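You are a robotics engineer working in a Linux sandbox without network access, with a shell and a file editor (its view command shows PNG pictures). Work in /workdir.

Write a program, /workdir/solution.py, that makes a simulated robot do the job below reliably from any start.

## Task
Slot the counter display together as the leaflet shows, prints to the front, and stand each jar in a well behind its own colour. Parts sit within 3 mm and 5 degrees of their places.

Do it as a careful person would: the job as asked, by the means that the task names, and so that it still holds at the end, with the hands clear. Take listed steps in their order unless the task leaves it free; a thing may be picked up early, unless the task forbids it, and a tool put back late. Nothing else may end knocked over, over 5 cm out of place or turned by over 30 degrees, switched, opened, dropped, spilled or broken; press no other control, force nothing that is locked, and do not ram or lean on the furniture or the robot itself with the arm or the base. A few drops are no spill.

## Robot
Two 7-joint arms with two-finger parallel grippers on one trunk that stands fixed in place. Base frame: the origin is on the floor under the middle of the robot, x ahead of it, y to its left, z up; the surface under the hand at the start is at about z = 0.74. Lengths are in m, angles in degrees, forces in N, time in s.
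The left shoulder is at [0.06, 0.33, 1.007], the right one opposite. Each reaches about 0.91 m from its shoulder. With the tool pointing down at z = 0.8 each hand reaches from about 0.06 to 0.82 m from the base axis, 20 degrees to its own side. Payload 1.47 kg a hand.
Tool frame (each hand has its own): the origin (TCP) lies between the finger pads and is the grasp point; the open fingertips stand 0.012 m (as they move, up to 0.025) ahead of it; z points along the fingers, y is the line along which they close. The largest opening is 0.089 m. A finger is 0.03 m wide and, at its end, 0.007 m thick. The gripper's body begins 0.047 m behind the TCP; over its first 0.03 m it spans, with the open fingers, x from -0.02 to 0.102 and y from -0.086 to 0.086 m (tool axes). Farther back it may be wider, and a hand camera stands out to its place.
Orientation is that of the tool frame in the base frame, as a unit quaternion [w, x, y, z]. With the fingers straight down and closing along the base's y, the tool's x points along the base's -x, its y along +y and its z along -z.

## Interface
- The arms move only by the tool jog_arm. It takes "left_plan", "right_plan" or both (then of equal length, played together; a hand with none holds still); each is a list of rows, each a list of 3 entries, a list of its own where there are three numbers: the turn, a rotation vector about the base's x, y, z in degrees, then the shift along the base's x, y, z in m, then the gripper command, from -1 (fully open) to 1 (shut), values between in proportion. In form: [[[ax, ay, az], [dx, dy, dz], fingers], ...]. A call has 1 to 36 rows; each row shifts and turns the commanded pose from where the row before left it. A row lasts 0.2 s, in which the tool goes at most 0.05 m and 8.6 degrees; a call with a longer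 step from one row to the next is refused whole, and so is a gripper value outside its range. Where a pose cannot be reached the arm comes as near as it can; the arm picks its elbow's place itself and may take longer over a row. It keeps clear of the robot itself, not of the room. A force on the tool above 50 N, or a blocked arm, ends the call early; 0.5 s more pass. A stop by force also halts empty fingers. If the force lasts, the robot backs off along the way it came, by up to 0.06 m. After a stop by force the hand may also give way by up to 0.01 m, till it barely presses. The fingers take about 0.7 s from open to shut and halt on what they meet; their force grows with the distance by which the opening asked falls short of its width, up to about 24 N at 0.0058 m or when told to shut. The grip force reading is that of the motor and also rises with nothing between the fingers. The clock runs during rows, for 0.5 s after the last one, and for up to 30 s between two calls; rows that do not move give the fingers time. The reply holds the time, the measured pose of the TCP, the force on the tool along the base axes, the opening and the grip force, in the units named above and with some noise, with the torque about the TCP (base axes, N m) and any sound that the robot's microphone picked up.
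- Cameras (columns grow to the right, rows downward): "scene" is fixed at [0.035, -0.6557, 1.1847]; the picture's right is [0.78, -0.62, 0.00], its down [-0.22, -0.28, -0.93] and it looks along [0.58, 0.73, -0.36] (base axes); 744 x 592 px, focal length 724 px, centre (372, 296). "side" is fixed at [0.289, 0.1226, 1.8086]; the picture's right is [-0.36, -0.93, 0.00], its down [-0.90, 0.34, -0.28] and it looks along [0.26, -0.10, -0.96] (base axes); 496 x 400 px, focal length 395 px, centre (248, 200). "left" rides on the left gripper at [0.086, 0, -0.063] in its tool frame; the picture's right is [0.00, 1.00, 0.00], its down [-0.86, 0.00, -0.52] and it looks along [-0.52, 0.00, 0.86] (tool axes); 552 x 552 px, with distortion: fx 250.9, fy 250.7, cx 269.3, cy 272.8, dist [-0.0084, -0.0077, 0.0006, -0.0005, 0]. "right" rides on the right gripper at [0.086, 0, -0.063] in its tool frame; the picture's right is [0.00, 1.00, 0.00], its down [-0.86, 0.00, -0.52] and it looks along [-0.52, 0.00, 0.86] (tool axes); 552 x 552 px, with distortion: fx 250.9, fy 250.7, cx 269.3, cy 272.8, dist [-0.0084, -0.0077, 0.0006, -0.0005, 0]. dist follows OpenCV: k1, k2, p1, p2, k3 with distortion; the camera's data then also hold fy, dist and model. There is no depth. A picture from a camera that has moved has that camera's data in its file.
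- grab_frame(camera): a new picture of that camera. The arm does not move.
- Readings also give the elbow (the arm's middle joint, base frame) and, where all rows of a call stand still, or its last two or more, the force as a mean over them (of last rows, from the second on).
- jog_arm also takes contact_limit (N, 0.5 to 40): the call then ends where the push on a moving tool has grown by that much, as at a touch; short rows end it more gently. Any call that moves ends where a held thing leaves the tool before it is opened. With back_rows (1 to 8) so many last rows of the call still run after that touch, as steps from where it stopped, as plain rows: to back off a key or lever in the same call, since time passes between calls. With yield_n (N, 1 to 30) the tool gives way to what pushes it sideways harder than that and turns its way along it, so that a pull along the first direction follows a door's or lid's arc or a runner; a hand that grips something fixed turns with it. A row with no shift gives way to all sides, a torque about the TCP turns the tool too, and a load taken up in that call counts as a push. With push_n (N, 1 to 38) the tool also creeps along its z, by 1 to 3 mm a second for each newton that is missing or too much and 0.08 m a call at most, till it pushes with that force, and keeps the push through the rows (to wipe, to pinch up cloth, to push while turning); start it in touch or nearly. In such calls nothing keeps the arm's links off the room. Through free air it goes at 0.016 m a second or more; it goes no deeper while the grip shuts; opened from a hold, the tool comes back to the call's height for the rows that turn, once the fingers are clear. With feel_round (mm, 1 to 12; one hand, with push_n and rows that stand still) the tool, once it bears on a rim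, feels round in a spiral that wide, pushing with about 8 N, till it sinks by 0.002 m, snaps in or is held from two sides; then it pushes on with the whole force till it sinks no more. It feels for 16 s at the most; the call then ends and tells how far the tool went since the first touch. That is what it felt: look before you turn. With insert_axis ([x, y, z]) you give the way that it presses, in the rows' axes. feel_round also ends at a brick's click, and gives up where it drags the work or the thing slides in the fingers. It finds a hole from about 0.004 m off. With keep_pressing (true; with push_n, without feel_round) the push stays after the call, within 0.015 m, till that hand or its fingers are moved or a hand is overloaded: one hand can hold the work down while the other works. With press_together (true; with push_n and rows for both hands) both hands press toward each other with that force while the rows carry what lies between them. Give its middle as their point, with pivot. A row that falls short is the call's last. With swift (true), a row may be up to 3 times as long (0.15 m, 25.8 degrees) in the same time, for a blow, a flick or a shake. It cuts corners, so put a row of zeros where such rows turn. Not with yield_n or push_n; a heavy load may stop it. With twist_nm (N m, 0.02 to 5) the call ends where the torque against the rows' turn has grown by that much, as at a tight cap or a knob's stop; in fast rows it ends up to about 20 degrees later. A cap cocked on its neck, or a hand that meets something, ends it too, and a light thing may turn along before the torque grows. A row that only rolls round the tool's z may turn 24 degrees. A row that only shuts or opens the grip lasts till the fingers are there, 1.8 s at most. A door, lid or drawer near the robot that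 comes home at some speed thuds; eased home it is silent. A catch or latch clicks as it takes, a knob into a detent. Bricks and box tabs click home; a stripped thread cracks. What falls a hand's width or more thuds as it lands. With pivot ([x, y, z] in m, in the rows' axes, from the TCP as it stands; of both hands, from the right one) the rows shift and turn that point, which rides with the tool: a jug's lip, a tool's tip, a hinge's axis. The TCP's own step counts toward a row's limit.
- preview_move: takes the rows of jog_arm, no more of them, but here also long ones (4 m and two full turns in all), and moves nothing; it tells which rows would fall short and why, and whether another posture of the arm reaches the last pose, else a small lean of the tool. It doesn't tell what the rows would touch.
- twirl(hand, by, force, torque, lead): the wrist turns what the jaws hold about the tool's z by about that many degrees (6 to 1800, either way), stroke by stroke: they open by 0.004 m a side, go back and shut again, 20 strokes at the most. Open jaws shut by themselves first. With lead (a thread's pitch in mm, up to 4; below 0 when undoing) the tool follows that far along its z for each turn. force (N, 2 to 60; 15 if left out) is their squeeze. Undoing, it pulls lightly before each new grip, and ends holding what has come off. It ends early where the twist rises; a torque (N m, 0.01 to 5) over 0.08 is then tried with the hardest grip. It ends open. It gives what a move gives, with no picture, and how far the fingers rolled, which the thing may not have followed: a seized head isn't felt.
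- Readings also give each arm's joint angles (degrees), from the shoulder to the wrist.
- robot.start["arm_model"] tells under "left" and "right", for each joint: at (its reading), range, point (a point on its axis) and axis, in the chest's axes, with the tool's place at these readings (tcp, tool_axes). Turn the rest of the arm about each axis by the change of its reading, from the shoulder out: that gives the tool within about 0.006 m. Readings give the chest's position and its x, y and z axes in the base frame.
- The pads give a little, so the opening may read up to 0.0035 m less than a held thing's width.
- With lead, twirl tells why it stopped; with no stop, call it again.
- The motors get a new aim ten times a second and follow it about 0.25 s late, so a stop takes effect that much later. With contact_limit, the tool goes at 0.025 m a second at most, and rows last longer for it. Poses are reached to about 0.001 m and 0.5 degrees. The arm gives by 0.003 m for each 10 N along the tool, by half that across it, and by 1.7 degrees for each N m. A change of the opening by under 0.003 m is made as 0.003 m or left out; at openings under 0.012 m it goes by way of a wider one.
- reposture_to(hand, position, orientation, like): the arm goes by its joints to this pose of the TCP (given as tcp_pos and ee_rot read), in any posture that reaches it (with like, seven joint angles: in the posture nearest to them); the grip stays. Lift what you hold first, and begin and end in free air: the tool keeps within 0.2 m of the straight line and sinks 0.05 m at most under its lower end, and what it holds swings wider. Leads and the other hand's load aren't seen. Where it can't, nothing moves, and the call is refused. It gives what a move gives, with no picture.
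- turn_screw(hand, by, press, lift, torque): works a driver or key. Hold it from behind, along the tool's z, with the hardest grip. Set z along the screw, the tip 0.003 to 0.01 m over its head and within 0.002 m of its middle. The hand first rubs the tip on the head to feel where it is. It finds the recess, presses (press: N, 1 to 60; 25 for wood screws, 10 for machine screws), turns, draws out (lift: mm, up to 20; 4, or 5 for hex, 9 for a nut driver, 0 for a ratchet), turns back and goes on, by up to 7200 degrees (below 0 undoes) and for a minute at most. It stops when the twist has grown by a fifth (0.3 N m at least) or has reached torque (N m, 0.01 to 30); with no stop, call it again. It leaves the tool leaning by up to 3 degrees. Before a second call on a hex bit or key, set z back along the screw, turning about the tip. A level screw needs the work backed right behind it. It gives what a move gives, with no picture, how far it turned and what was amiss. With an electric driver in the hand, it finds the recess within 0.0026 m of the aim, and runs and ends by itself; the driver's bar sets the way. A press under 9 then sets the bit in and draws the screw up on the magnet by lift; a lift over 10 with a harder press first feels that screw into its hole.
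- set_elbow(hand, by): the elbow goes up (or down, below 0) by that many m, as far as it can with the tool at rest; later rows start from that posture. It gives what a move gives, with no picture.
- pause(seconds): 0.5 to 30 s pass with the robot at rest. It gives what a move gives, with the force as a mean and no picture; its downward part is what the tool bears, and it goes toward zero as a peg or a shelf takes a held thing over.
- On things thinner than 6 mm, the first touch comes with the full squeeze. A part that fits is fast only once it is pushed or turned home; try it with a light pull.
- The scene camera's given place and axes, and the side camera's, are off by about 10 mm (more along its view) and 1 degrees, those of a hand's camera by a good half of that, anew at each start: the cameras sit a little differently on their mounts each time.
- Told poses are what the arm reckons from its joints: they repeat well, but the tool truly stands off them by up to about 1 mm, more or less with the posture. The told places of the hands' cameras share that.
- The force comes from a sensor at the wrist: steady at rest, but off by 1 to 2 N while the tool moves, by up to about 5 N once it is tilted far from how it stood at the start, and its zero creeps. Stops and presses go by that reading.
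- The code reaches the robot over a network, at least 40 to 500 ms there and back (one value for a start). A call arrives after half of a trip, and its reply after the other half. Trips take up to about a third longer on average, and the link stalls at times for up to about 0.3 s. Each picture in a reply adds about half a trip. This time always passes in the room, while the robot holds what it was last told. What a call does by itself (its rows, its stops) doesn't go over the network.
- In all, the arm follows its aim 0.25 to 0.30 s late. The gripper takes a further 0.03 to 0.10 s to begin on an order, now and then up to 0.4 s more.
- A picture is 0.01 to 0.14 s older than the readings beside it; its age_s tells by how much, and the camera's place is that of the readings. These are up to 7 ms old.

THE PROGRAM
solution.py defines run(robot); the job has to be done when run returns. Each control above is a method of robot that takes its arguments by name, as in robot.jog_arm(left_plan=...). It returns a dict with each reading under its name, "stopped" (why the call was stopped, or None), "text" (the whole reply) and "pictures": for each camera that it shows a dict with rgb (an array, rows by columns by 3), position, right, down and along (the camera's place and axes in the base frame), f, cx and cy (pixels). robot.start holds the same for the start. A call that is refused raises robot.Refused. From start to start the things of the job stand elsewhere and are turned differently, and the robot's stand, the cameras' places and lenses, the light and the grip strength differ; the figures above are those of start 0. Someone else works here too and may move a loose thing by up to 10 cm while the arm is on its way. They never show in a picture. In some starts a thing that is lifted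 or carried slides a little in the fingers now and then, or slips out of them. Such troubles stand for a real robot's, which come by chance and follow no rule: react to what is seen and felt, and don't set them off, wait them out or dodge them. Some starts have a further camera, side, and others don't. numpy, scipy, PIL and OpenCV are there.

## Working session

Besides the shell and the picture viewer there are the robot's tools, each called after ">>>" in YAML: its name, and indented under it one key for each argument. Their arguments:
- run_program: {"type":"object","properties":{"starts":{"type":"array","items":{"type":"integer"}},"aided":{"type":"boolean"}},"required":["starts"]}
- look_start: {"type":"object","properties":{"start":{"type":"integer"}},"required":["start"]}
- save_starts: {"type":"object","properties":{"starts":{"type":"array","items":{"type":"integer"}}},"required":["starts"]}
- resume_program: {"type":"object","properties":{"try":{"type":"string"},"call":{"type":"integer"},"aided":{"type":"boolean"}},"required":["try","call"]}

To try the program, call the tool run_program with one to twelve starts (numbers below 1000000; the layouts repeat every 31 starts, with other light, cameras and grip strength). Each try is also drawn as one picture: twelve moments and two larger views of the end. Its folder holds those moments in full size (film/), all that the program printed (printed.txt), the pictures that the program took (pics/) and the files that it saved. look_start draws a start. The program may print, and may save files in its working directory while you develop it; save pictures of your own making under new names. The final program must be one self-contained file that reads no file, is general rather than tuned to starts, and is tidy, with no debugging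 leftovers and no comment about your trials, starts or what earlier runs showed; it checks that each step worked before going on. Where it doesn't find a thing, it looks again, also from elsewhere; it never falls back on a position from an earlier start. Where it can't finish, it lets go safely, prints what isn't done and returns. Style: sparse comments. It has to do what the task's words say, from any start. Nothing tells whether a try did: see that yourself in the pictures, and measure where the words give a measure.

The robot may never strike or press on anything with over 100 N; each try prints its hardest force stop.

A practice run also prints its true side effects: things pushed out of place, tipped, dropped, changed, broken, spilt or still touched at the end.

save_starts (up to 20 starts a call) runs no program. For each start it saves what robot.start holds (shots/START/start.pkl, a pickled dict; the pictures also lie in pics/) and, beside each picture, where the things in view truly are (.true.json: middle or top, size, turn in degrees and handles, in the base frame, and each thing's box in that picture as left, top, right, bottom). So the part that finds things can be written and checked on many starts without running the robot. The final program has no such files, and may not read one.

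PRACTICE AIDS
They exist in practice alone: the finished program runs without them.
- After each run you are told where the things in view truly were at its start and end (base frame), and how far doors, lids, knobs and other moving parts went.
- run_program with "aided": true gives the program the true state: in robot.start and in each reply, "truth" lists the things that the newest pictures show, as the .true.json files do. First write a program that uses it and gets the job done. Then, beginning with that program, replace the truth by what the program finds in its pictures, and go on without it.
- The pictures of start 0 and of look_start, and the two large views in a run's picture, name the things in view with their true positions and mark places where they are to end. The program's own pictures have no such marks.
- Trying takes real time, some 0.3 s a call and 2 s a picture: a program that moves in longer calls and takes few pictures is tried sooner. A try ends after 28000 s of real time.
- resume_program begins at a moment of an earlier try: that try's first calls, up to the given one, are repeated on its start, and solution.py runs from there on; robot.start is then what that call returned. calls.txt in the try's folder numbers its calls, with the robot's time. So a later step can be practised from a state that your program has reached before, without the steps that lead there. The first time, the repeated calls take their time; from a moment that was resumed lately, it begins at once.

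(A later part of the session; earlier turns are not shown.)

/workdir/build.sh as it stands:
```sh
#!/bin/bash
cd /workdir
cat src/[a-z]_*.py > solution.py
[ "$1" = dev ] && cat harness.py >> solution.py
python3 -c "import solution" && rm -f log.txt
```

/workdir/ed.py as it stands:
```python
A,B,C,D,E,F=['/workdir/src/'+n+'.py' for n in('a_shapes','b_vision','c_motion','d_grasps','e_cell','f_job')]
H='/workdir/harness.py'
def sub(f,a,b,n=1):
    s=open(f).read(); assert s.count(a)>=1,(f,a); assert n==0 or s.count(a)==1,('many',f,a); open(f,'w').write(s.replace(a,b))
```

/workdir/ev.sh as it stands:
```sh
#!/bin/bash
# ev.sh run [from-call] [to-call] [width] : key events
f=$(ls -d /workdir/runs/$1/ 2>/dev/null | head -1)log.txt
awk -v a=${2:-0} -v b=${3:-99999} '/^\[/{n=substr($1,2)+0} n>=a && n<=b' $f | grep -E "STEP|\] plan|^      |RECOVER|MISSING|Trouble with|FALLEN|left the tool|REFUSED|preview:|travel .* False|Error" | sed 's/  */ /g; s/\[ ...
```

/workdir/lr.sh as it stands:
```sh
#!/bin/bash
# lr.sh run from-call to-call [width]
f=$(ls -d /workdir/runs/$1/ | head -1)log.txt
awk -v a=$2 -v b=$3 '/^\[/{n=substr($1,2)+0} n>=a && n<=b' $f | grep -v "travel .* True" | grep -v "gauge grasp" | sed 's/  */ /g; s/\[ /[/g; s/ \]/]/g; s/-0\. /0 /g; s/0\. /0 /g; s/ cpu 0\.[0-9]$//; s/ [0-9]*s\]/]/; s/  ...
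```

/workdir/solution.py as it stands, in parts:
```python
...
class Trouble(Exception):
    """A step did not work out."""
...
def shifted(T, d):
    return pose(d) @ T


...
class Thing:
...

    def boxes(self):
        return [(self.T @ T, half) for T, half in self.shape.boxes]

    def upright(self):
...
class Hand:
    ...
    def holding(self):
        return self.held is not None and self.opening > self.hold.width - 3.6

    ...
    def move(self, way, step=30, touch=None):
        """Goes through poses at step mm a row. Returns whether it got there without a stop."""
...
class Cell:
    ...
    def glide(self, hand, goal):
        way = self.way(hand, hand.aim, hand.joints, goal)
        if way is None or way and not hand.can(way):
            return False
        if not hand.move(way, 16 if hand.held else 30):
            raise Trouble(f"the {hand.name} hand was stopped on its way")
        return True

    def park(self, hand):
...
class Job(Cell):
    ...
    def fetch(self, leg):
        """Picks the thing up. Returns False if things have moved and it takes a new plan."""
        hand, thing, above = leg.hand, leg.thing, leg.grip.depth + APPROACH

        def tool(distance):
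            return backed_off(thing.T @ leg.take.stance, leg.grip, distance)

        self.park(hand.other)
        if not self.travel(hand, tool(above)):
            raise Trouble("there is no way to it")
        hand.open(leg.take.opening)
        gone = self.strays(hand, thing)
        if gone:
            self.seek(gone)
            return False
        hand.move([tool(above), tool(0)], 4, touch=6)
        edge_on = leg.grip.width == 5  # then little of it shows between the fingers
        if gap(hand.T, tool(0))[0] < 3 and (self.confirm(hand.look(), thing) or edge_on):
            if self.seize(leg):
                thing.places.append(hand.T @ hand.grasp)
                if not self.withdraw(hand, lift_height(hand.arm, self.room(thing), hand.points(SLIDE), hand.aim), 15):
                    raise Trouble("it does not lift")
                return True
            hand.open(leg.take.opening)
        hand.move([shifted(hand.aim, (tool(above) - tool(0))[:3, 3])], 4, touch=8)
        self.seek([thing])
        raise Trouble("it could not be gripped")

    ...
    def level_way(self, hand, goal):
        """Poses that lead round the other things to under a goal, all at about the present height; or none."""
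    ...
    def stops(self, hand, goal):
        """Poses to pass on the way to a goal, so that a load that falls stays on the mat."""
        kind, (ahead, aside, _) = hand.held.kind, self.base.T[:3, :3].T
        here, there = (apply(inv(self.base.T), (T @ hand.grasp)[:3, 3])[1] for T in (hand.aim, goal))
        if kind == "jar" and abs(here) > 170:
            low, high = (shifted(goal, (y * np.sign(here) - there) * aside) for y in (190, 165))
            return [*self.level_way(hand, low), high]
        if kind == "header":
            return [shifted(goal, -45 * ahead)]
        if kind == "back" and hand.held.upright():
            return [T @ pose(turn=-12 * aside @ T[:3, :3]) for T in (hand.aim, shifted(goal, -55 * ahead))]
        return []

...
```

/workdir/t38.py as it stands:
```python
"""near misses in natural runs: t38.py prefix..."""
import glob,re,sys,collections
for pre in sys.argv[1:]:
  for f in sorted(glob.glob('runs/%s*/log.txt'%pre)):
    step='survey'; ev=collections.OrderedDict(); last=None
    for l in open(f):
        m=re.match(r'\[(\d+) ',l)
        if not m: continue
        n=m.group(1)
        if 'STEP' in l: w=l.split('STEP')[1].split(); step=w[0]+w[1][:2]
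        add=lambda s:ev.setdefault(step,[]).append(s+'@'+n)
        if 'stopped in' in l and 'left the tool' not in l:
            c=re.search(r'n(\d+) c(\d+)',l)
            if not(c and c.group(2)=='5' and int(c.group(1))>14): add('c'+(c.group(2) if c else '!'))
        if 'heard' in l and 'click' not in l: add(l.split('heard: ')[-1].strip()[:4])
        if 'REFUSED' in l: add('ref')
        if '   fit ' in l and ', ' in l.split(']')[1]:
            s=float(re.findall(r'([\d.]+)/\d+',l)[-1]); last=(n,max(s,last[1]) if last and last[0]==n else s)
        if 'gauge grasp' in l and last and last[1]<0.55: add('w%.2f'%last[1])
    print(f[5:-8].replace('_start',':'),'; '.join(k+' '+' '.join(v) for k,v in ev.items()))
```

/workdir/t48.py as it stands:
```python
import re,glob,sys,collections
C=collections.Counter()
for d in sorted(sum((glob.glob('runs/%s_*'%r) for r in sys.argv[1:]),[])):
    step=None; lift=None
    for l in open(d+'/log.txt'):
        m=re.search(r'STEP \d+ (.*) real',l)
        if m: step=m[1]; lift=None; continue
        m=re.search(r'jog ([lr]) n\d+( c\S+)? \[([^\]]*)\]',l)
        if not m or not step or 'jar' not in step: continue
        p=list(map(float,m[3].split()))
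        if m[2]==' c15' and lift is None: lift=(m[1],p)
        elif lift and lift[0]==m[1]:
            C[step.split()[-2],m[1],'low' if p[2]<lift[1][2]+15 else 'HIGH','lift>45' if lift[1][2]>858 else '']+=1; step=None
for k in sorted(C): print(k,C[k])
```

```bash
cd /workdir; cat > e29.py <<'EOF'
from ed import *
sub(F,'''            low, high = (shifted(goal, (y * np.sign(here) - there) * aside) for y in (190, 165))
            return [*self.level_way(hand, low), high]
''','''            high, *ends = (shifted(goal, (y * np.sign(here) - there) * aside) for y in range(175, int(abs(here)), 15))
            return [*next(filter(None, (self.level_way(hand, end) for end in ends)), []), high]
''')
sub(F,'''        if kind == "jar" and abs(here) > 170:
            high, *ends = (shifted(goal, (y * np.sign(here) - there) * aside) for y in range(175, int(abs(here)), 15))
''','''        if kind == "jar" and abs(here) > 170:
            distances = 165, *range(190, max(191, int(abs(here)) - 30), 15)
            high, *ends = (shifted(goal, (y * np.sign(here) - there) * aside) for y in distances)
''')
sub(E,'''        if not hand.move(way, 16 if hand.held else 30):
            raise Trouble(f"the {hand.name} hand was stopped on its way")
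        return True
''','''        if not hand.move(way, 16 if hand.held else 30):
            raise Trouble(hand.mishap(f"the {hand.name} hand was stopped on its way"))
        return True
''')
sub(F,'''                    raise Trouble("it does not lift")
''','''                    raise Trouble(hand.mishap("it does not lift"))
''')
sub(C,'''    def boxes(self):
        T = self.T
''','''    def mishap(self, otherwise):
        return "it has slipped out" if self.held and not self.holding() else otherwise

    def boxes(self):
        T = self.T
''')
EOF
python3 e29.py; ./build.sh dev; python3 lint.py; awk 'length>120' src/*.py
```

```text
unused local _inject job 2165
unused arg _legs a
```

>>> run_program:
  starts: [186,187,188,189,190,191,192,193]
  aided: true

```text
start 186: the program ran to its end; ended at 1468 s after 739 calls; force stops 0; side effects: none; picture: runs/043_start186/film.png
truly, at the start (base frame, m): stepped side board middle [0.623, -0.107, 0.816], turned -90.0 degrees; stepped side board middle [0.623, -0.155, 0.816], turned -90.0 degrees; jar deck middle [0.467, 0.35, 0.756], turned -90.0 degrees; jar deck middle [0.467, 0.065, 0.756], turned -90.0 degrees; low front board middle [0.535, 0.35, 0.771], turned -90.0 degrees; riser board middle [0.646, 0.35, 0.793], turned -90.0 degrees; tall back board middle [0.702, 0.35, 0.831], turned -90.0 degrees; header sign middle [0.59, 0.35, 0.794], turned -90.0 degrees; pine bath salts jar middle [0.69, -0.229, 0.777], turned -142.0 degrees; lemon bath salts jar middle [0.54, -0.3, 0.777], turned -77.0 degrees; rose bath salts jar middle [0.47, -0.14, 0.777], turned -100.0 degrees; lake bath salts jar middle [0.68, -0.3, 0.777], turned -73.0 degrees; pine bath salts jar middle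 [0.554, -0.235, 0.777], turned -119.0 degrees; lemon bath salts jar middle [0.61, -0.3, 0.777], turned -69.0 degrees; rose bath salts jar middle [0.61, -0.22, 0.777], turned -92.0 degrees; lake bath salts jar middle [0.47, -0.26, 0.777], turned -115.0 degrees
truly, at the end (base frame, m): stepped side board middle [0.621, 0.175, 0.822], turned -90.0 degrees; stepped side board middle [0.621, -0.045, 0.822], turned -90.0 degrees; jar deck middle [0.656, 0.066, 0.851], turned -90.0 degrees; jar deck middle [0.583, 0.066, 0.806], turned -90.0 degrees; low front board middle [0.549, 0.065, 0.791], turned -90.0 degrees; riser board middle [0.623, 0.065, 0.813], turned -90.0 degrees; tall back board middle [0.689, 0.065, 0.851], turned -90.0 degrees; header sign middle [0.689, 0.065, 0.951], turned -90.0 degrees; pine bath salts jar middle [0.657, 0.144, 0.876], turned -172.0 degrees; lemon bath salts jar middle [0.584, 0.091, 0.831], turned -63.0 degrees; rose bath salts jar middle [0.656, 0.04, 0.876], turned -90.0 degrees; lake bath salts jar middle [0.657, -0.012, 0.876], turned -19.0 degrees; pine bath salts jar middle [0.583, 0.143, 0.831], turned -59.0 degrees; lemon bath salts jar middle [0.657, 0.092, 0.876], turned -18.0 degrees; rose bath salts jar middle [0.583, 0.04, 0.831], turned -79.0 degrees; lake bath salts jar middle [0.584, -0.013, 0.831], turned -99.0 degrees
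R274:ihso; R371:ihso; relay2; R493:ihso; done 16 real 1500

start 187: the program ran to its end; ended at 1093 s after 605 calls; force stops 0; side effects: none; picture: runs/043_start187/film.png
truly, at the start (base frame, m): stepped side board middle [0.623, -0.107, 0.816], turned -90.0 degrees; stepped side board middle [0.623, -0.155, 0.816], turned -90.0 degrees; jar deck middle [0.467, 0.35, 0.756], turned -90.0 degrees; jar deck middle [0.467, 0.065, 0.756], turned -90.0 degrees; low front board middle [0.535, 0.35, 0.771], turned -90.0 degrees; riser board middle [0.646, 0.35, 0.793], turned -90.0 degrees; tall back board middle [0.702, 0.35, 0.831], turned -90.0 degrees; header sign middle [0.59, 0.35, 0.794], turned -90.0 degrees; pine bath salts jar middle [0.68, -0.22, 0.777], turned -104.0 degrees; lemon bath salts jar middle [0.54, -0.3, 0.777], turned -77.0 degrees; rose bath salts jar middle [0.458, -0.166, 0.777], turned -102.0 degrees; lake bath salts jar middle [0.682, -0.315, 0.777], turned 73.0 degrees; pine bath salts jar middle [0.54, -0.22, 0.777], turned -96.0 degrees; lemon bath salts jar middle [0.61, -0.3, 0.777], turned -69.0 degrees; rose bath salts jar middle [0.61, -0.22, 0.777], turned -92.0 degrees; lake bath salts jar middle [0.47, -0.26, 0.777], turned -115.0 degrees
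truly, at the end (base frame, m): stepped side board middle [0.62, 0.175, 0.822], turned -90.0 degrees; stepped side board middle [0.62, -0.045, 0.822], turned -90.0 degrees; jar deck middle [0.656, 0.065, 0.851], turned -90.0 degrees; jar deck middle [0.582, 0.065, 0.806], turned -90.0 degrees; low front board middle [0.549, 0.065, 0.791], turned -90.0 degrees; riser board middle [0.622, 0.065, 0.813], turned -90.0 degrees; tall back board middle [0.689, 0.066, 0.851], turned -90.0 degrees; header sign middle [0.689, 0.066, 0.951], turned -90.0 degrees; pine bath salts jar middle [0.581, 0.144, 0.831], turned -66.0 degrees; lemon bath salts jar middle [0.582, 0.091, 0.831], turned -63.0 degrees; rose bath salts jar middle [0.657, 0.04, 0.876], turned -85.0 degrees; lake bath salts jar middle [0.656, -0.013, 0.876], turned 96.0 degrees; pine bath salts jar middle [0.655, 0.145, 0.876], turned -35.0 degrees; lemon bath salts jar middle [0.656, 0.091, 0.876], turned -9.0 degrees; rose bath salts jar middle [0.582, 0.04, 0.831], turned -78.0 degrees; lake bath salts jar middle [0.582, -0.012, 0.831], turned -100.0 degrees
done 16 real 1206

start 188: the program ran to its end; ended at 1174 s after 613 calls; force stops 0; side effects: none; picture: runs/043_start188/film.png
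truly, at the start (base frame, m): stepped side board middle [0.623, -0.007, 0.816], turned -90.0 degrees; stepped side board middle [0.623, -0.055, 0.816], turned -90.0 degrees; jar deck middle [0.467, 0.45, 0.756], turned -90.0 degrees; jar deck middle [0.467, 0.165, 0.756], turned -90.0 degrees; low front board middle [0.535, 0.45, 0.771], turned -90.0 degrees; riser board middle [0.646, 0.45, 0.793], turned -90.0 degrees; tall back board middle [0.702, 0.45, 0.831], turned -90.0 degrees; header sign middle [0.59, 0.45, 0.794], turned -90.0 degrees; pine bath salts jar middle [0.68, -0.12, 0.777], turned -104.0 degrees; lemon bath salts jar middle [0.54, -0.2, 0.777], turned -77.0 degrees; rose bath salts jar middle [0.47, -0.04, 0.777], turned -100.0 degrees; lake bath salts jar middle [0.68, -0.2, 0.777], turned -73.0 degrees; pine bath salts jar middle [0.54, -0.12, 0.777], turned -96.0 degrees; lemon bath salts jar middle [0.61, -0.2, 0.777], turned -69.0 degrees; rose bath salts jar middle [0.61, -0.12, 0.777], turned -92.0 degrees; lake bath salts jar middle [0.47, -0.16, 0.777], turned -115.0 degrees
truly, at the end (base frame, m): stepped side board middle [0.62, 0.275, 0.822], turned -90.0 degrees; stepped side board middle [0.621, 0.055, 0.822], turned -90.0 degrees; jar deck middle [0.656, 0.165, 0.851], turned -90.0 degrees; jar deck middle [0.582, 0.165, 0.806], turned -90.0 degrees; low front board middle [0.55, 0.165, 0.791], turned -90.0 degrees; riser board middle [0.622, 0.165, 0.813], turned -90.0 degrees; tall back board middle [0.688, 0.165, 0.851], turned -90.0 degrees; header sign middle [0.688, 0.164, 0.951], turned -90.0 degrees; pine bath salts jar middle [0.583, 0.244, 0.831], turned -71.0 degrees; lemon bath salts jar middle [0.657, 0.19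, 0.876], turned -62.0 degrees; rose bath salts jar middle [0.582, 0.139, 0.831], turned -99.0 degrees; lake bath salts jar middle [0.656, 0.087, 0.876], turned -36.0 degrees; pine bath salts jar middle [0.657, 0.243, 0.876], turned -88.0 degrees; lemon bath salts jar middle [0.583, 0.191, 0.831], turned -8.0 degrees; rose bath salts jar middle [0.656, 0.139, 0.876], turned -84.0 degrees; lake bath salts jar middle [0.583, 0.087, 0.831], turned -116.0 degrees
done 16 real 1250

start 189: the program ran to its end; ended at 1020 s after 601 calls; force stops 0; side effects: none; picture: runs/043_start189/film.png
truly, at the start (base frame, m): stepped side board middle [0.673, -0.107, 0.816], turned -90.0 degrees; stepped side board middle [0.673, -0.155, 0.816], turned -90.0 degrees; jar deck middle [0.517, 0.35, 0.756], turned -90.0 degrees; jar deck middle [0.517, 0.065, 0.756], turned -90.0 degrees; low front board middle [0.585, 0.35, 0.771], turned -90.0 degrees; riser board middle [0.696, 0.35, 0.793], turned -90.0 degrees; tall back board middle [0.752, 0.35, 0.831], turned -90.0 degrees; header sign middle [0.64, 0.35, 0.794], turned -90.0 degrees; pine bath salts jar middle [0.73, -0.22, 0.777], turned -104.0 degrees; lemon bath salts jar middle [0.59, -0.3, 0.777], turned -77.0 degrees; rose bath salts jar middle [0.507, -0.132, 0.777], turned 91.0 degrees; lake bath salts jar middle [0.73, -0.3, 0.777], turned -73.0 degrees; pine bath salts jar middle [0.59, -0.22, 0.777], turned -96.0 degrees; lemon bath salts jar middle [0.647, -0.306, 0.777], turned -19.0 degrees; rose bath salts jar middle [0.66, -0.22, 0.777], turned -92.0 degrees; lake bath salts jar middle [0.49, -0.26, 0.777], turned -145.0 degrees
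truly, at the end (base frame, m): stepped side board middle [0.671, 0.175, 0.822], turned -90.0 degrees; stepped side board middle [0.671, -0.045, 0.822], turned -90.0 degrees; jar deck middle [0.705, 0.065, 0.851], turned -90.0 degrees; jar deck middle [0.632, 0.065, 0.806], turned -90.0 degrees; low front board middle [0.6, 0.066, 0.791], turned -90.0 degrees; riser board middle [0.673, 0.066, 0.813], turned -90.0 degrees; tall back board middle [0.739, 0.065, 0.851], turned -90.0 degrees; header sign middle [0.738, 0.066, 0.951], turned -90.0 degrees; pine bath salts jar middle [0.705, 0.143, 0.876], turned -52.0 degrees; lemon bath salts jar middle [0.705, 0.09, 0.876], turned -15.0 degrees; rose bath salts jar middle [0.706, 0.039, 0.876], turned 98.0 degrees; lake bath salts jar middle [0.705, -0.013, 0.876], turned -52.0 degrees; pine bath salts jar middle [0.632, 0.144, 0.831], turned -35.0 degrees; lemon bath salts jar middle [0.632, 0.092, 0.831], turned -72.0 degrees; rose bath salts jar middle [0.633, 0.039, 0.831], turned -79.0 degrees; lake bath salts jar middle [0.632, -0.013, 0.831], turned -132.0 degrees
done 16 real 1144

start 190: the program ran to its end; ended at 1167 s after 656 calls; force stops 0; side effects: none; picture: runs/043_start190/film.png
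truly, at the start (base frame, m): stepped side board middle [0.673, -0.207, 0.816], turned -90.0 degrees; stepped side board middle [0.673, -0.255, 0.816], turned -90.0 degrees; jar deck middle [0.517, 0.25, 0.756], turned -90.0 degrees; jar deck middle [0.517, -0.035, 0.756], turned -90.0 degrees; low front board middle [0.585, 0.25, 0.771], turned -90.0 degrees; riser board middle [0.696, 0.25, 0.793], turned -90.0 degrees; tall back board middle [0.752, 0.25, 0.831], turned -90.0 degrees; header sign middle [0.64, 0.25, 0.794], turned -90.0 degrees; pine bath salts jar middle [0.73, -0.32, 0.777], turned -104.0 degrees; lemon bath salts jar middle [0.59, -0.4, 0.777], turned -77.0 degrees; rose bath salts jar middle [0.52, -0.24, 0.777], turned -100.0 degrees; lake bath salts jar middle [0.73, -0.4, 0.777], turned -73.0 degrees; pine bath salts jar middle [0.59, -0.32, 0.777], turned -96.0 degrees; lemon bath salts jar middle [0.66, -0.4, 0.777], turned -69.0 degrees; rose bath salts jar middle [0.66, -0.32, 0.777], turned -92.0 degrees; lake bath salts jar middle [0.52, -0.36, 0.777], turned -115.0 degrees
truly, at the end (base frame, m): stepped side board middle [0.669, 0.075, 0.822], turned -90.0 degrees; stepped side board middle [0.67, -0.145, 0.822], turned -90.0 degrees; jar deck middle [0.705, -0.036, 0.851], turned -90.0 degrees; jar deck middle [0.632, -0.035, 0.806], turned -90.0 degrees; low front board middle [0.599, -0.035, 0.791], turned -90.0 degrees; riser board middle [0.672, -0.035, 0.813], turned -90.0 degrees; tall back board middle [0.738, -0.035, 0.851], turned -90.0 degrees; header sign middle [0.738, -0.034, 0.951], turned -90.0 degrees; pine bath salts jar middle [0.705, 0.042, 0.876], turned -67.0 degrees; lemon bath salts jar middle [0.632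, -0.01, 0.831], turned -128.0 degrees; rose bath salts jar middle [0.632, -0.06, 0.831], turned -83.0 degrees; lake bath salts jar middle [0.706, -0.114, 0.876], turned -79.0 degrees; pine bath salts jar middle [0.632, 0.043, 0.831], turned -73.0 degrees; lemon bath salts jar middle [0.705, -0.01, 0.876], turned -110.0 degrees; rose bath salts jar middle [0.704, -0.063, 0.876], turned -38.0 degrees; lake bath salts jar middle [0.632, -0.114, 0.831], turned -140.0 degrees
R194:icnbg; done 16 real 1299

start 191: the program ran to its end; ended at 1202 s after 599 calls; force stops 0; side effects: none; picture: runs/043_start191/film.png
truly, at the start (base frame, m): stepped side board middle [0.723, -0.107, 0.816], turned -90.0 degrees; stepped side board middle [0.723, -0.155, 0.816], turned -90.0 degrees; jar deck middle [0.541, 0.383, 0.756], turned 97.0 degrees; jar deck middle [0.567, 0.065, 0.756], turned -90.0 degrees; low front board middle [0.635, 0.35, 0.771], turned -90.0 degrees; riser board middle [0.746, 0.35, 0.793], turned -90.0 degrees; tall back board middle [0.802, 0.35, 0.831], turned -90.0 degrees; header sign middle [0.69, 0.35, 0.794], turned -90.0 degrees; pine bath salts jar middle [0.773, -0.227, 0.777], turned -149.0 degrees; lemon bath salts jar middle [0.64, -0.3, 0.777], turned -77.0 degrees; rose bath salts jar middle [0.57, -0.14, 0.777], turned -100.0 degrees; lake bath salts jar middle [0.772, -0.305, 0.777], turned 175.0 degrees; pine bath salts jar middle [0.64, -0.22, 0.777], turned -96.0 degrees; lemon bath salts jar middle [0.71, -0.3, 0.777], turned -69.0 degrees; rose bath salts jar middle [0.71, -0.22, 0.777], turned -92.0 degrees; lake bath salts jar middle [0.57, -0.26, 0.777], turned -115.0 degrees
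truly, at the end (base frame, m): stepped side board middle [0.72, 0.175, 0.822], turned -90.0 degrees; stepped side board middle [0.721, -0.045, 0.822], turned -90.0 degrees; jar deck middle [0.755, 0.065, 0.851], turned 90.0 degrees; jar deck middle [0.682, 0.065, 0.806], turned -90.0 degrees; low front board middle [0.649, 0.065, 0.791], turned -90.0 degrees; riser board middle [0.722, 0.066, 0.813], turned -90.0 degrees; tall back board middle [0.789, 0.065, 0.851], turned -90.0 degrees; header sign middle [0.788, 0.065, 0.951], turned -90.0 degrees; pine bath salts jar middle [0.683, 0.144, 0.831], turned -97.0 degrees; lemon bath salts jar middle [0.755, 0.091, 0.876], turned -2.0 degrees; rose bath salts jar middle [0.755, 0.039, 0.876], turned -99.0 degrees; lake bath salts jar middle [0.756, -0.014, 0.876], turned -131.0 degrees; pine bath salts jar middle [0.754, 0.144, 0.876], turned -22.0 degrees; lemon bath salts jar middle [0.682, 0.092, 0.831], turned -23.0 degrees; rose bath salts jar middle [0.683, 0.04, 0.831], turned -62.0 degrees; lake bath salts jar middle [0.683, -0.013, 0.831], turned -47.0 degrees
done 16 real 1351

start 192: the program ran to its end; ended at 1136 s after 630 calls; force stops 0; side effects: none; picture: runs/043_start192/film.png
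truly, at the start (base frame, m): stepped side board middle [0.673, -0.107, 0.816], turned -90.0 degrees; stepped side board middle [0.673, -0.155, 0.816], turned -90.0 degrees; jar deck middle [0.517, 0.35, 0.756], turned -90.0 degrees; jar deck middle [0.517, 0.065, 0.756], turned -90.0 degrees; low front board middle [0.585, 0.35, 0.771], turned -90.0 degrees; riser board middle [0.696, 0.35, 0.793], turned -90.0 degrees; tall back board middle [0.752, 0.35, 0.831], turned -90.0 degrees; header sign middle [0.64, 0.35, 0.794], turned -90.0 degrees; pine bath salts jar middle [0.726, -0.201, 0.777], turned -105.0 degrees; lemon bath salts jar middle [0.59, -0.3, 0.777], turned -77.0 degrees; rose bath salts jar middle [0.52, -0.14, 0.777], turned -100.0 degrees; lake bath salts jar middle [0.73, -0.3, 0.777], turned -73.0 degrees; pine bath salts jar middle [0.59, -0.22, 0.777], turned -96.0 degrees; lemon bath salts jar middle [0.66, -0.3, 0.777], turned -69.0 degrees; rose bath salts jar middle [0.66, -0.22, 0.777], turned -92.0 degrees; lake bath salts jar middle [0.52, -0.26, 0.777], turned -115.0 degrees
truly, at the end (base frame, m): stepped side board middle [0.669, 0.175, 0.822], turned -90.0 degrees; stepped side board middle [0.67, -0.045, 0.822], turned -90.0 degrees; jar deck middle [0.631, 0.065, 0.806], turned -90.0 degrees; jar deck middle [0.705, 0.065, 0.851], turned -90.0 degrees; low front board middle [0.599, 0.066, 0.791], turned -90.0 degrees; riser board middle [0.672, 0.066, 0.813], turned -90.0 degrees; tall back board middle [0.738, 0.066, 0.851], turned -90.0 degrees; header sign middle [0.738, 0.066, 0.951], turned -90.0 degrees; pine bath salts jar middle [0.631, 0.143, 0.831], turned -82.0 degrees; lemon bath salts jar middle [0.704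, 0.09, 0.876], turned 0.0 degrees; rose bath salts jar middle [0.704, 0.039, 0.876], turned -91.0 degrees; lake bath salts jar middle [0.705, -0.013, 0.876], turned -36.0 degrees; pine bath salts jar middle [0.704, 0.142, 0.876], turned -29.0 degrees; lemon bath salts jar middle [0.631, 0.092, 0.831], turned -17.0 degrees; rose bath salts jar middle [0.631, 0.039, 0.831], turned -78.0 degrees; lake bath salts jar middle [0.631, -0.013, 0.831], turned -100.0 degrees
done 16 real 1229

start 193: the program ran to its end; ended at 1328 s after 676 calls; force stops 0; side effects: none; picture: runs/043_start193/film.png
truly, at the start (base frame, m): stepped side board middle [0.673, -0.157, 0.816], turned -90.0 degrees; stepped side board middle [0.673, -0.205, 0.816], turned -90.0 degrees; jar deck middle [0.517, 0.3, 0.756], turned -90.0 degrees; jar deck middle [0.497, 0.006, 0.756], turned 90.0 degrees; low front board middle [0.585, 0.3, 0.771], turned -90.0 degrees; riser board middle [0.696, 0.3, 0.793], turned -90.0 degrees; tall back board middle [0.752, 0.3, 0.831], turned -90.0 degrees; header sign middle [0.64, 0.3, 0.794], turned -90.0 degrees; pine bath salts jar middle [0.73, -0.27, 0.777], turned -104.0 degrees; lemon bath salts jar middle [0.59, -0.35, 0.777], turned -77.0 degrees; rose bath salts jar middle [0.52, -0.19, 0.777], turned -100.0 degrees; lake bath salts jar middle [0.73, -0.35, 0.777], turned -73.0 degrees; pine bath salts jar middle [0.59, -0.27, 0.777], turned -96.0 degrees; lemon bath salts jar middle [0.647, -0.352, 0.777], turned -78.0 degrees; rose bath salts jar middle [0.66, -0.27, 0.777], turned -92.0 degrees; lake bath salts jar middle [0.52, -0.31, 0.777], turned -115.0 degrees
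truly, at the end (base frame, m): stepped side board middle [0.671, 0.125, 0.822], turned -90.0 degrees; stepped side board middle [0.671, -0.095, 0.822], turned -90.0 degrees; jar deck middle [0.706, 0.015, 0.851], turned 90.0 degrees; jar deck middle [0.632, 0.015, 0.806], turned 90.0 degrees; low front board middle [0.599, 0.015, 0.791], turned -90.0 degrees; riser board middle [0.673, 0.015, 0.813], turned -90.0 degrees; tall back board middle [0.739, 0.015, 0.851], turned -90.0 degrees; header sign middle [0.739, 0.015, 0.951], turned -90.0 degrees; pine bath salts jar middle [0.706, 0.093, 0.876], turned -62.0 degrees; lemon bath salts jar middle [0.631, 0.041, 0.831], turned -128.0 degrees; rose bath salts jar middle [0.632, -0.011, 0.831], turned -99.0 degrees; lake bath salts jar middle [0.631, -0.064, 0.831], turned -85.0 degrees; pine bath salts jar middle [0.633, 0.093, 0.831], turned -27.0 degrees; lemon bath salts jar middle [0.706, 0.042, 0.876], turned -98.0 degrees; rose bath salts jar middle [0.707, -0.011, 0.876], turned -37.0 degrees; lake bath salts jar middle [0.706, -0.062, 0.876], turned -34.0 degrees
R126:ihso; relay2; R382:ihso; done 16 real 1411
```

```bash
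cd /workdir; python3 t48.py 043 | tr '\n' ';'; echo; python3 t38.py 043 | cut -c1-120; for s in 186 190 193; do echo "== $s"; ./ev.sh 043_start$s 0 9999 130 | grep -E "MISS|FALLEN|RECOV|REFUSED|Error"; done; ./lr.sh 043_start190 168 174 130; ./build.sh; md5sum solution.py; wc -l solution.py; cp solution.py old/final_v7.py
```

```text
('lower', 'l', 'low', '') 2;('lower', 'r', 'low', '') 30;('upper', 'l', 'HIGH', '') 4;('upper', 'l', 'low', '') 5;('upper', 'r', 'HIGH', '') 8;('upper', 'r', 'low', '') 18;
043:186 
043:187 
043:188 
043:189 
043:190 0le w0.44@104; 4ba w0.48@281
043:191 
043:192 4ba w0.54@257; 6fr c5@313
043:193 0le w0.53@110
== 186
[274] RECOVER Trouble('it has slipped out')
[296] FALLEN front [534.8 350.5 771.5] tilt 0 true [([535, 350, 771], 0)]
[371] RECOVER Trouble('it has slipped out')
[396] FALLEN pine [625.4 -105.1 767.9] tilt 88 true [([626, -106, 767], 90), ([554, -235, 777], 0)]
[493] RECOVER Trouble('it has slipped out')
[519] FALLEN rose [467.8 -140.6 777.] tilt 0 true [([469, -141, 777], 0), ([610, -220, 777], 0)]
== 190
[194] FALLEN deck [514.4 -64.5 756.9] tilt 1 true [([517, 250, 756], 0), ([515, -65, 756], 0)]
[194] RECOVER Trouble('it could not be gripped')
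== 193
[126] RECOVER Trouble('it has slipped out')
[148] FALLEN side [665.5 -75. 773.5] tilt 89 true [([671, 125, 822], 0), ([666, -75, 771], 90)]
[382] RECOVER Trouble('it has slipped out')
[407] FALLEN pine [730.6 -270 776.9] tilt 0 true [([730, -270, 777], 0), ([590, -270, 777], 0)]
[168] jog l n11 c6 [515.2 -35. 777.5] F [0.1 -0.1 0.3] w76.3 J7 141 
[169] fit [169] deck 0.47/277 [-0.1 -3.9 -0.2 -0.1 0 0.]
[170] jog l n2 [515.5 -34.8 777.4] F [0.2 0 0.4] w76.3 J7 141 
[171] jog l n9 c8 [515.5 -35.3 809.8] F [0 0.1 0.1] w76.3 J7 140 
[173] jog l n19 [369.1 410 1088.9] F [0 -0.2 -0.1] w12.9 J7 139 
f625e168d6bb4bef8fe170903c57a6d8  solution.py
2137 solution.py
```

>>> run_program:
  starts: [212,213,214,215,216,217]

```text
start 212: the program ran to its end; ended at 1196 s after 613 calls; force stops 0; side effects: none; picture: runs/044_start212/film.png
truly, at the start (base frame, m): stepped side board middle [0.573, -0.157, 0.816], turned -90.0 degrees; stepped side board middle [0.573, -0.205, 0.816], turned -90.0 degrees; jar deck middle [0.417, 0.3, 0.756], turned -90.0 degrees; jar deck middle [0.41, -0.024, 0.756], turned 95.0 degrees; low front board middle [0.485, 0.3, 0.771], turned -90.0 degrees; riser board middle [0.596, 0.3, 0.793], turned -90.0 degrees; tall back board middle [0.652, 0.3, 0.831], turned -90.0 degrees; header sign middle [0.54, 0.3, 0.794], turned -90.0 degrees; pine bath salts jar middle [0.616, -0.27, 0.777], turned -154.0 degrees; lemon bath salts jar middle [0.49, -0.35, 0.777], turned -77.0 degrees; rose bath salts jar middle [0.417, -0.215, 0.777], turned 26.0 degrees; lake bath salts jar middle [0.63, -0.35, 0.777], turned -73.0 degrees; pine bath salts jar middle [0.49, -0.27, 0.777], turned -96.0 degrees; lemon bath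 salts jar middle [0.56, -0.35, 0.777], turned -69.0 degrees; rose bath salts jar middle [0.56, -0.27, 0.777], turned -92.0 degrees; lake bath salts jar middle [0.433, -0.315, 0.777], turned 179.0 degrees
truly, at the end (base frame, m): stepped side board middle [0.571, 0.125, 0.822], turned -90.0 degrees; stepped side board middle [0.569, -0.095, 0.822], turned -90.0 degrees; jar deck middle [0.605, 0.015, 0.851], turned -91.0 degrees; jar deck middle [0.532, 0.015, 0.806], turned 89.0 degrees; low front board middle [0.499, 0.015, 0.791], turned -90.0 degrees; riser board middle [0.572, 0.015, 0.813], turned -90.0 degrees; tall back board middle [0.638, 0.015, 0.851], turned -90.0 degrees; header sign middle [0.639, 0.015, 0.951], turned -90.0 degrees; pine bath salts jar middle [0.533, 0.093, 0.831], turned -132.0 degrees; lemon bath salts jar middle [0.531, 0.041, 0.831], turned -145.0 degrees; rose bath salts jar middle [0.605, -0.011, 0.876], turned 93.0 degrees; lake bath salts jar middle [0.53, -0.063, 0.831], turned -135.0 degrees; pine bath salts jar middle [0.606, 0.093, 0.876], turned -37.0 degrees; lemon bath salts jar middle [0.607, 0.041, 0.876], turned 29.0 degrees; rose bath salts jar middle [0.532, -0.011, 0.831], turned -79.0 degrees; lake bath salts jar middle [0.604, -0.063, 0.876], turned -160.0 degrees

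start 213: the program ran to its end; ended at 1090 s after 609 calls; force stops 0; side effects: none; picture: runs/044_start213/film.png
truly, at the start (base frame, m): stepped side board middle [0.573, -0.207, 0.816], turned -90.0 degrees; stepped side board middle [0.573, -0.255, 0.816], turned -90.0 degrees; jar deck middle [0.417, 0.25, 0.756], turned -90.0 degrees; jar deck middle [0.417, -0.035, 0.756], turned -90.0 degrees; low front board middle [0.485, 0.25, 0.771], turned -90.0 degrees; riser board middle [0.596, 0.25, 0.793], turned -90.0 degrees; tall back board middle [0.652, 0.25, 0.831], turned -90.0 degrees; header sign middle [0.54, 0.25, 0.794], turned -90.0 degrees; pine bath salts jar middle [0.612, -0.333, 0.777], turned -6.0 degrees; lemon bath salts jar middle [0.49, -0.4, 0.777], turned -77.0 degrees; rose bath salts jar middle [0.42, -0.24, 0.777], turned -100.0 degrees; lake bath salts jar middle [0.63, -0.4, 0.777], turned -73.0 degrees; pine bath salts jar middle [0.483, -0.326, 0.777], turned 171.0 degrees; lemon bath salts jar middle [0.56, -0.4, 0.777], turned -69.0 degrees; rose bath salts jar middle [0.56, -0.32, 0.777], turned -92.0 degrees; lake bath salts jar middle [0.42, -0.36, 0.777], turned -115.0 degrees
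truly, at the end (base frame, m): stepped side board middle [0.571, 0.075, 0.822], turned -90.0 degrees; stepped side board middle [0.571, -0.145, 0.822], turned -90.0 degrees; jar deck middle [0.607, -0.035, 0.851], turned -90.0 degrees; jar deck middle [0.532, -0.035, 0.806], turned -90.0 degrees; low front board middle [0.5, -0.035, 0.791], turned -90.0 degrees; riser board middle [0.573, -0.035, 0.813], turned -90.0 degrees; tall back board middle [0.639, -0.034, 0.851], turned -90.0 degrees; header sign middle [0.639, -0.035, 0.951], turned -90.0 degrees; pine bath salts jar middle [0.533, 0.044, 0.831], turned 17.0 degrees; lemon bath salts jar middle [0.532, -0.008, 0.831], turned -153.0 degrees; rose bath salts jar middle [0.607, -0.061, 0.876], turned -18.0 degrees; lake bath salts jar middle [0.607, -0.113, 0.876], turned -37.0 degrees; pine bath salts jar middle [0.608, 0.043, 0.876], turned -99.0 degrees; lemon bath salts jar middle [0.607, -0.008, 0.876], turned -122.0 degrees; rose bath salts jar middle [0.533, -0.06, 0.831], turned -79.0 degrees; lake bath salts jar middle [0.533, -0.113, 0.831], turned -140.0 degrees

start 214: the program ran to its end; ended at 1146 s after 666 calls; force stops 0; side effects: none; picture: runs/044_start214/film.png
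truly, at the start (base frame, m): stepped side board middle [0.673, -0.057, 0.816], turned -90.0 degrees; stepped side board middle [0.673, -0.105, 0.816], turned -90.0 degrees; jar deck middle [0.497, 0.454, 0.756], turned -98.0 degrees; jar deck middle [0.517, 0.115, 0.756], turned -90.0 degrees; low front board middle [0.585, 0.4, 0.771], turned -90.0 degrees; riser board middle [0.696, 0.4, 0.793], turned -90.0 degrees; tall back board middle [0.752, 0.4, 0.831], turned -90.0 degrees; header sign middle [0.64, 0.4, 0.794], turned -90.0 degrees; pine bath salts jar middle [0.714, -0.18, 0.777], turned 19.0 degrees; lemon bath salts jar middle [0.59, -0.25, 0.777], turned -77.0 degrees; rose bath salts jar middle [0.52, -0.09, 0.777], turned -100.0 degrees; lake bath salts jar middle [0.73, -0.25, 0.777], turned -73.0 degrees; pine bath salts jar middle [0.59, -0.17, 0.777], turned -96.0 degrees; lemon bath salts jar middle [0.66, -0.25, 0.777], turned -69.0 degrees; rose bath salts jar middle [0.66, -0.17, 0.777], turned -92.0 degrees; lake bath salts jar middle [0.52, -0.21, 0.777], turned -115.0 degrees
truly, at the end (base frame, m): stepped side board middle [0.67, 0.225, 0.822], turned -90.0 degrees; stepped side board middle [0.671, 0.005, 0.822], turned -90.0 degrees; jar deck middle [0.706, 0.115, 0.851], turned -90.0 degrees; jar deck middle [0.632, 0.115, 0.806], turned -90.0 degrees; low front board middle [0.599, 0.116, 0.791], turned -90.0 degrees; riser board middle [0.672, 0.116, 0.813], turned -90.0 degrees; tall back board middle [0.738, 0.115, 0.851], turned -90.0 degrees; header sign middle [0.738, 0.116, 0.951], turned -90.0 degrees; pine bath salts jar middle [0.63, 0.194, 0.831], turned 151.0 degrees; lemon bath salts jar middle [0.706, 0.141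, 0.876], turned 1.0 degrees; rose bath salts jar middle [0.706, 0.088, 0.876], turned -92.0 degrees; lake bath salts jar middle [0.706, 0.037, 0.876], turned -28.0 degrees; pine bath salts jar middle [0.707, 0.193, 0.876], turned -97.0 degrees; lemon bath salts jar middle [0.631, 0.142, 0.831], turned -17.0 degrees; rose bath salts jar middle [0.632, 0.09, 0.831], turned -46.0 degrees; lake bath salts jar middle [0.632, 0.038, 0.831], turned -116.0 degrees
Trouble with the pine jar in the lower deck: it has slipped out.

start 215: the program ran to its end; ended at 1383 s after 625 calls; force stops 0; side effects: none; picture: runs/044_start215/film.png
truly, at the start (base frame, m): stepped side board middle [0.673, -0.207, 0.816], turned -90.0 degrees; stepped side board middle [0.673, -0.255, 0.816], turned -90.0 degrees; jar deck middle [0.537, 0.307, 0.756], turned 91.0 degrees; jar deck middle [0.517, -0.035, 0.756], turned -90.0 degrees; low front board middle [0.585, 0.25, 0.771], turned -90.0 degrees; riser board middle [0.696, 0.25, 0.793], turned -90.0 degrees; tall back board middle [0.752, 0.25, 0.831], turned -90.0 degrees; header sign middle [0.64, 0.25, 0.794], turned -90.0 degrees; pine bath salts jar middle [0.73, -0.32, 0.777], turned -104.0 degrees; lemon bath salts jar middle [0.59, -0.4, 0.777], turned -77.0 degrees; rose bath salts jar middle [0.52, -0.24, 0.777], turned -100.0 degrees; lake bath salts jar middle [0.747, -0.417, 0.777], turned 155.0 degrees; pine bath salts jar middle [0.608, -0.338, 0.777], turned 95.0 degrees; lemon bath salts jar middle [0.66, -0.4, 0.777], turned -69.0 degrees; rose bath salts jar middle [0.66, -0.32, 0.777], turned -92.0 degrees; lake bath salts jar middle [0.52, -0.36, 0.777], turned -115.0 degrees
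truly, at the end (base frame, m): stepped side board middle [0.671, 0.075, 0.822], turned -90.0 degrees; stepped side board middle [0.67, -0.145, 0.822], turned -90.0 degrees; jar deck middle [0.706, -0.035, 0.851], turned 90.0 degrees; jar deck middle [0.632, -0.035, 0.806], turned -90.0 degrees; low front board middle [0.599, -0.035, 0.791], turned -90.0 degrees; riser board middle [0.672, -0.035, 0.813], turned -90.0 degrees; tall back board middle [0.738, -0.035, 0.851], turned -90.0 degrees; header sign middle [0.738, -0.035, 0.951], turned -90.0 degrees; pine bath salts jar middle [0.631, 0.043, 0.831], turned -141.0 degrees; lemon bath salts jar middle [0.631, -0.011, 0.831], turned -128.0 degrees; rose bath salts jar middle [0.707, -0.061, 0.876], turned -34.0 degrees; lake bath salts jar middle [0.706, -0.113, 0.876], turned 161.0 degrees; pine bath salts jar middle [0.706, 0.043, 0.876], turned 170.0 degrees; lemon bath salts jar middle [0.706, -0.008, 0.876], turned -108.0 degrees; rose bath salts jar middle [0.632, -0.061, 0.831], turned -42.0 degrees; lake bath salts jar middle [0.632, -0.114, 0.831], turned 178.0 degrees

start 216: the program ran to its end; ended at 1390 s after 776 calls; force stops 0; side effects: none; picture: runs/044_start216/film.png
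truly, at the start (base frame, m): stepped side board middle [0.573, -0.157, 0.816], turned -90.0 degrees; stepped side board middle [0.573, -0.205, 0.816], turned -90.0 degrees; jar deck middle [0.417, 0.3, 0.756], turned -90.0 degrees; jar deck middle [0.417, 0.015, 0.756], turned -90.0 degrees; low front board middle [0.485, 0.3, 0.771], turned -90.0 degrees; riser board middle [0.596, 0.3, 0.793], turned -90.0 degrees; tall back board middle [0.652, 0.3, 0.831], turned -90.0 degrees; header sign middle [0.54, 0.3, 0.794], turned -90.0 degrees; pine bath salts jar middle [0.62, -0.251, 0.777], turned -68.0 degrees; lemon bath salts jar middle [0.49, -0.35, 0.777], turned -77.0 degrees; rose bath salts jar middle [0.42, -0.19, 0.777], turned -100.0 degrees; lake bath salts jar middle [0.626, -0.334, 0.777], turned 84.0 degrees; pine bath salts jar middle [0.49, -0.27, 0.777], turned -96.0 degrees; lemon bath salts jar middle [0.56, -0.35, 0.777], turned -69.0 degrees; rose bath salts jar middle [0.56, -0.27, 0.777], turned -92.0 degrees; lake bath salts jar middle [0.42, -0.31, 0.777], turned -115.0 degrees
truly, at the end (base frame, m): stepped side board middle [0.571, 0.125, 0.822], turned -90.0 degrees; stepped side board middle [0.57, -0.095, 0.822], turned -90.0 degrees; jar deck middle [0.607, 0.016, 0.851], turned -90.0 degrees; jar deck middle [0.532, 0.015, 0.806], turned -90.0 degrees; low front board middle [0.499, 0.015, 0.791], turned -90.0 degrees; riser board middle [0.572, 0.016, 0.813], turned -90.0 degrees; tall back board middle [0.639, 0.015, 0.851], turned -90.0 degrees; header sign middle [0.638, 0.016, 0.951], turned -90.0 degrees; pine bath salts jar middle [0.607, 0.095, 0.876], turned -17.0 degrees; lemon bath salts jar middle [0.532, 0.042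, 0.831], turned -145.0 degrees; rose bath salts jar middle [0.607, -0.01, 0.876], turned -34.0 degrees; lake bath salts jar middle [0.53, -0.063, 0.831], turned 26.0 degrees; pine bath salts jar middle [0.533, 0.094, 0.831], turned -74.0 degrees; lemon bath salts jar middle [0.607, 0.041, 0.876], turned 141.0 degrees; rose bath salts jar middle [0.532, -0.011, 0.831], turned -83.0 degrees; lake bath salts jar middle [0.607, -0.062, 0.876], turned -34.0 degrees
Trouble with the right side board: it has slipped out.
Trouble with the lemon jar in the upper deck: it has slipped out.
Trouble with the rose jar in the lower deck: it has slipped out.

start 217: the program ran to its end; ended at 1427 s after 661 calls; force stops 0; side effects: none; picture: runs/044_start217/film.png
truly, at the start (base frame, m): stepped side board middle [0.623, -0.107, 0.816], turned -90.0 degrees; stepped side board middle [0.623, -0.155, 0.816], turned -90.0 degrees; jar deck middle [0.467, 0.35, 0.756], turned -90.0 degrees; jar deck middle [0.467, 0.065, 0.756], turned -90.0 degrees; low front board middle [0.535, 0.35, 0.771], turned -90.0 degrees; riser board middle [0.646, 0.35, 0.793], turned -90.0 degrees; tall back board middle [0.702, 0.35, 0.831], turned -90.0 degrees; header sign middle [0.59, 0.35, 0.794], turned -90.0 degrees; pine bath salts jar middle [0.69, -0.229, 0.777], turned -142.0 degrees; lemon bath salts jar middle [0.54, -0.3, 0.777], turned -77.0 degrees; rose bath salts jar middle [0.47, -0.14, 0.777], turned -100.0 degrees; lake bath salts jar middle [0.68, -0.3, 0.777], turned -73.0 degrees; pine bath salts jar middle [0.554, -0.235, 0.777], turned -119.0 degrees; lemon bath salts jar middle [0.61, -0.3, 0.777], turned -69.0 degrees; rose bath salts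 jar middle [0.61, -0.22, 0.777], turned -92.0 degrees; lake bath salts jar middle [0.47, -0.26, 0.777], turned -115.0 degrees
truly, at the end (base frame, m): stepped side board middle [0.621, 0.175, 0.822], turned -90.0 degrees; stepped side board middle [0.621, -0.045, 0.822], turned -90.0 degrees; jar deck middle [0.656, 0.065, 0.851], turned -90.0 degrees; jar deck middle [0.582, 0.065, 0.806], turned -90.0 degrees; low front board middle [0.55, 0.065, 0.791], turned -90.0 degrees; riser board middle [0.623, 0.065, 0.813], turned -90.0 degrees; tall back board middle [0.689, 0.065, 0.851], turned -90.0 degrees; header sign middle [0.689, 0.065, 0.951], turned -90.0 degrees; pine bath salts jar middle [0.655, 0.144, 0.876], turned -97.0 degrees; lemon bath salts jar middle [0.582, 0.09, 0.831], turned -63.0 degrees; rose bath salts jar middle [0.657, 0.039, 0.876], turned -83.0 degrees; lake bath salts jar middle [0.656, -0.014, 0.876], turned -19.0 degrees; pine bath salts jar middle [0.581, 0.144, 0.831], turned -97.0 degrees; lemon bath salts jar middle [0.656, 0.092, 0.876], turned -10.0 degrees; rose bath salts jar middle [0.582, 0.039, 0.831], turned -45.0 degrees; lake bath salts jar middle [0.582, -0.014, 0.831], turned -99.0 degrees
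Trouble with the rose jar in the lower deck: it could not be gripped.
```

```bash
cd /workdir && md5sum solution.py old/final_v7.py && wc -l solution.py
```

```text
f625e168d6bb4bef8fe170903c57a6d8  solution.py
f625e168d6bb4bef8fe170903c57a6d8  old/final_v7.py
2137 solution.py
```

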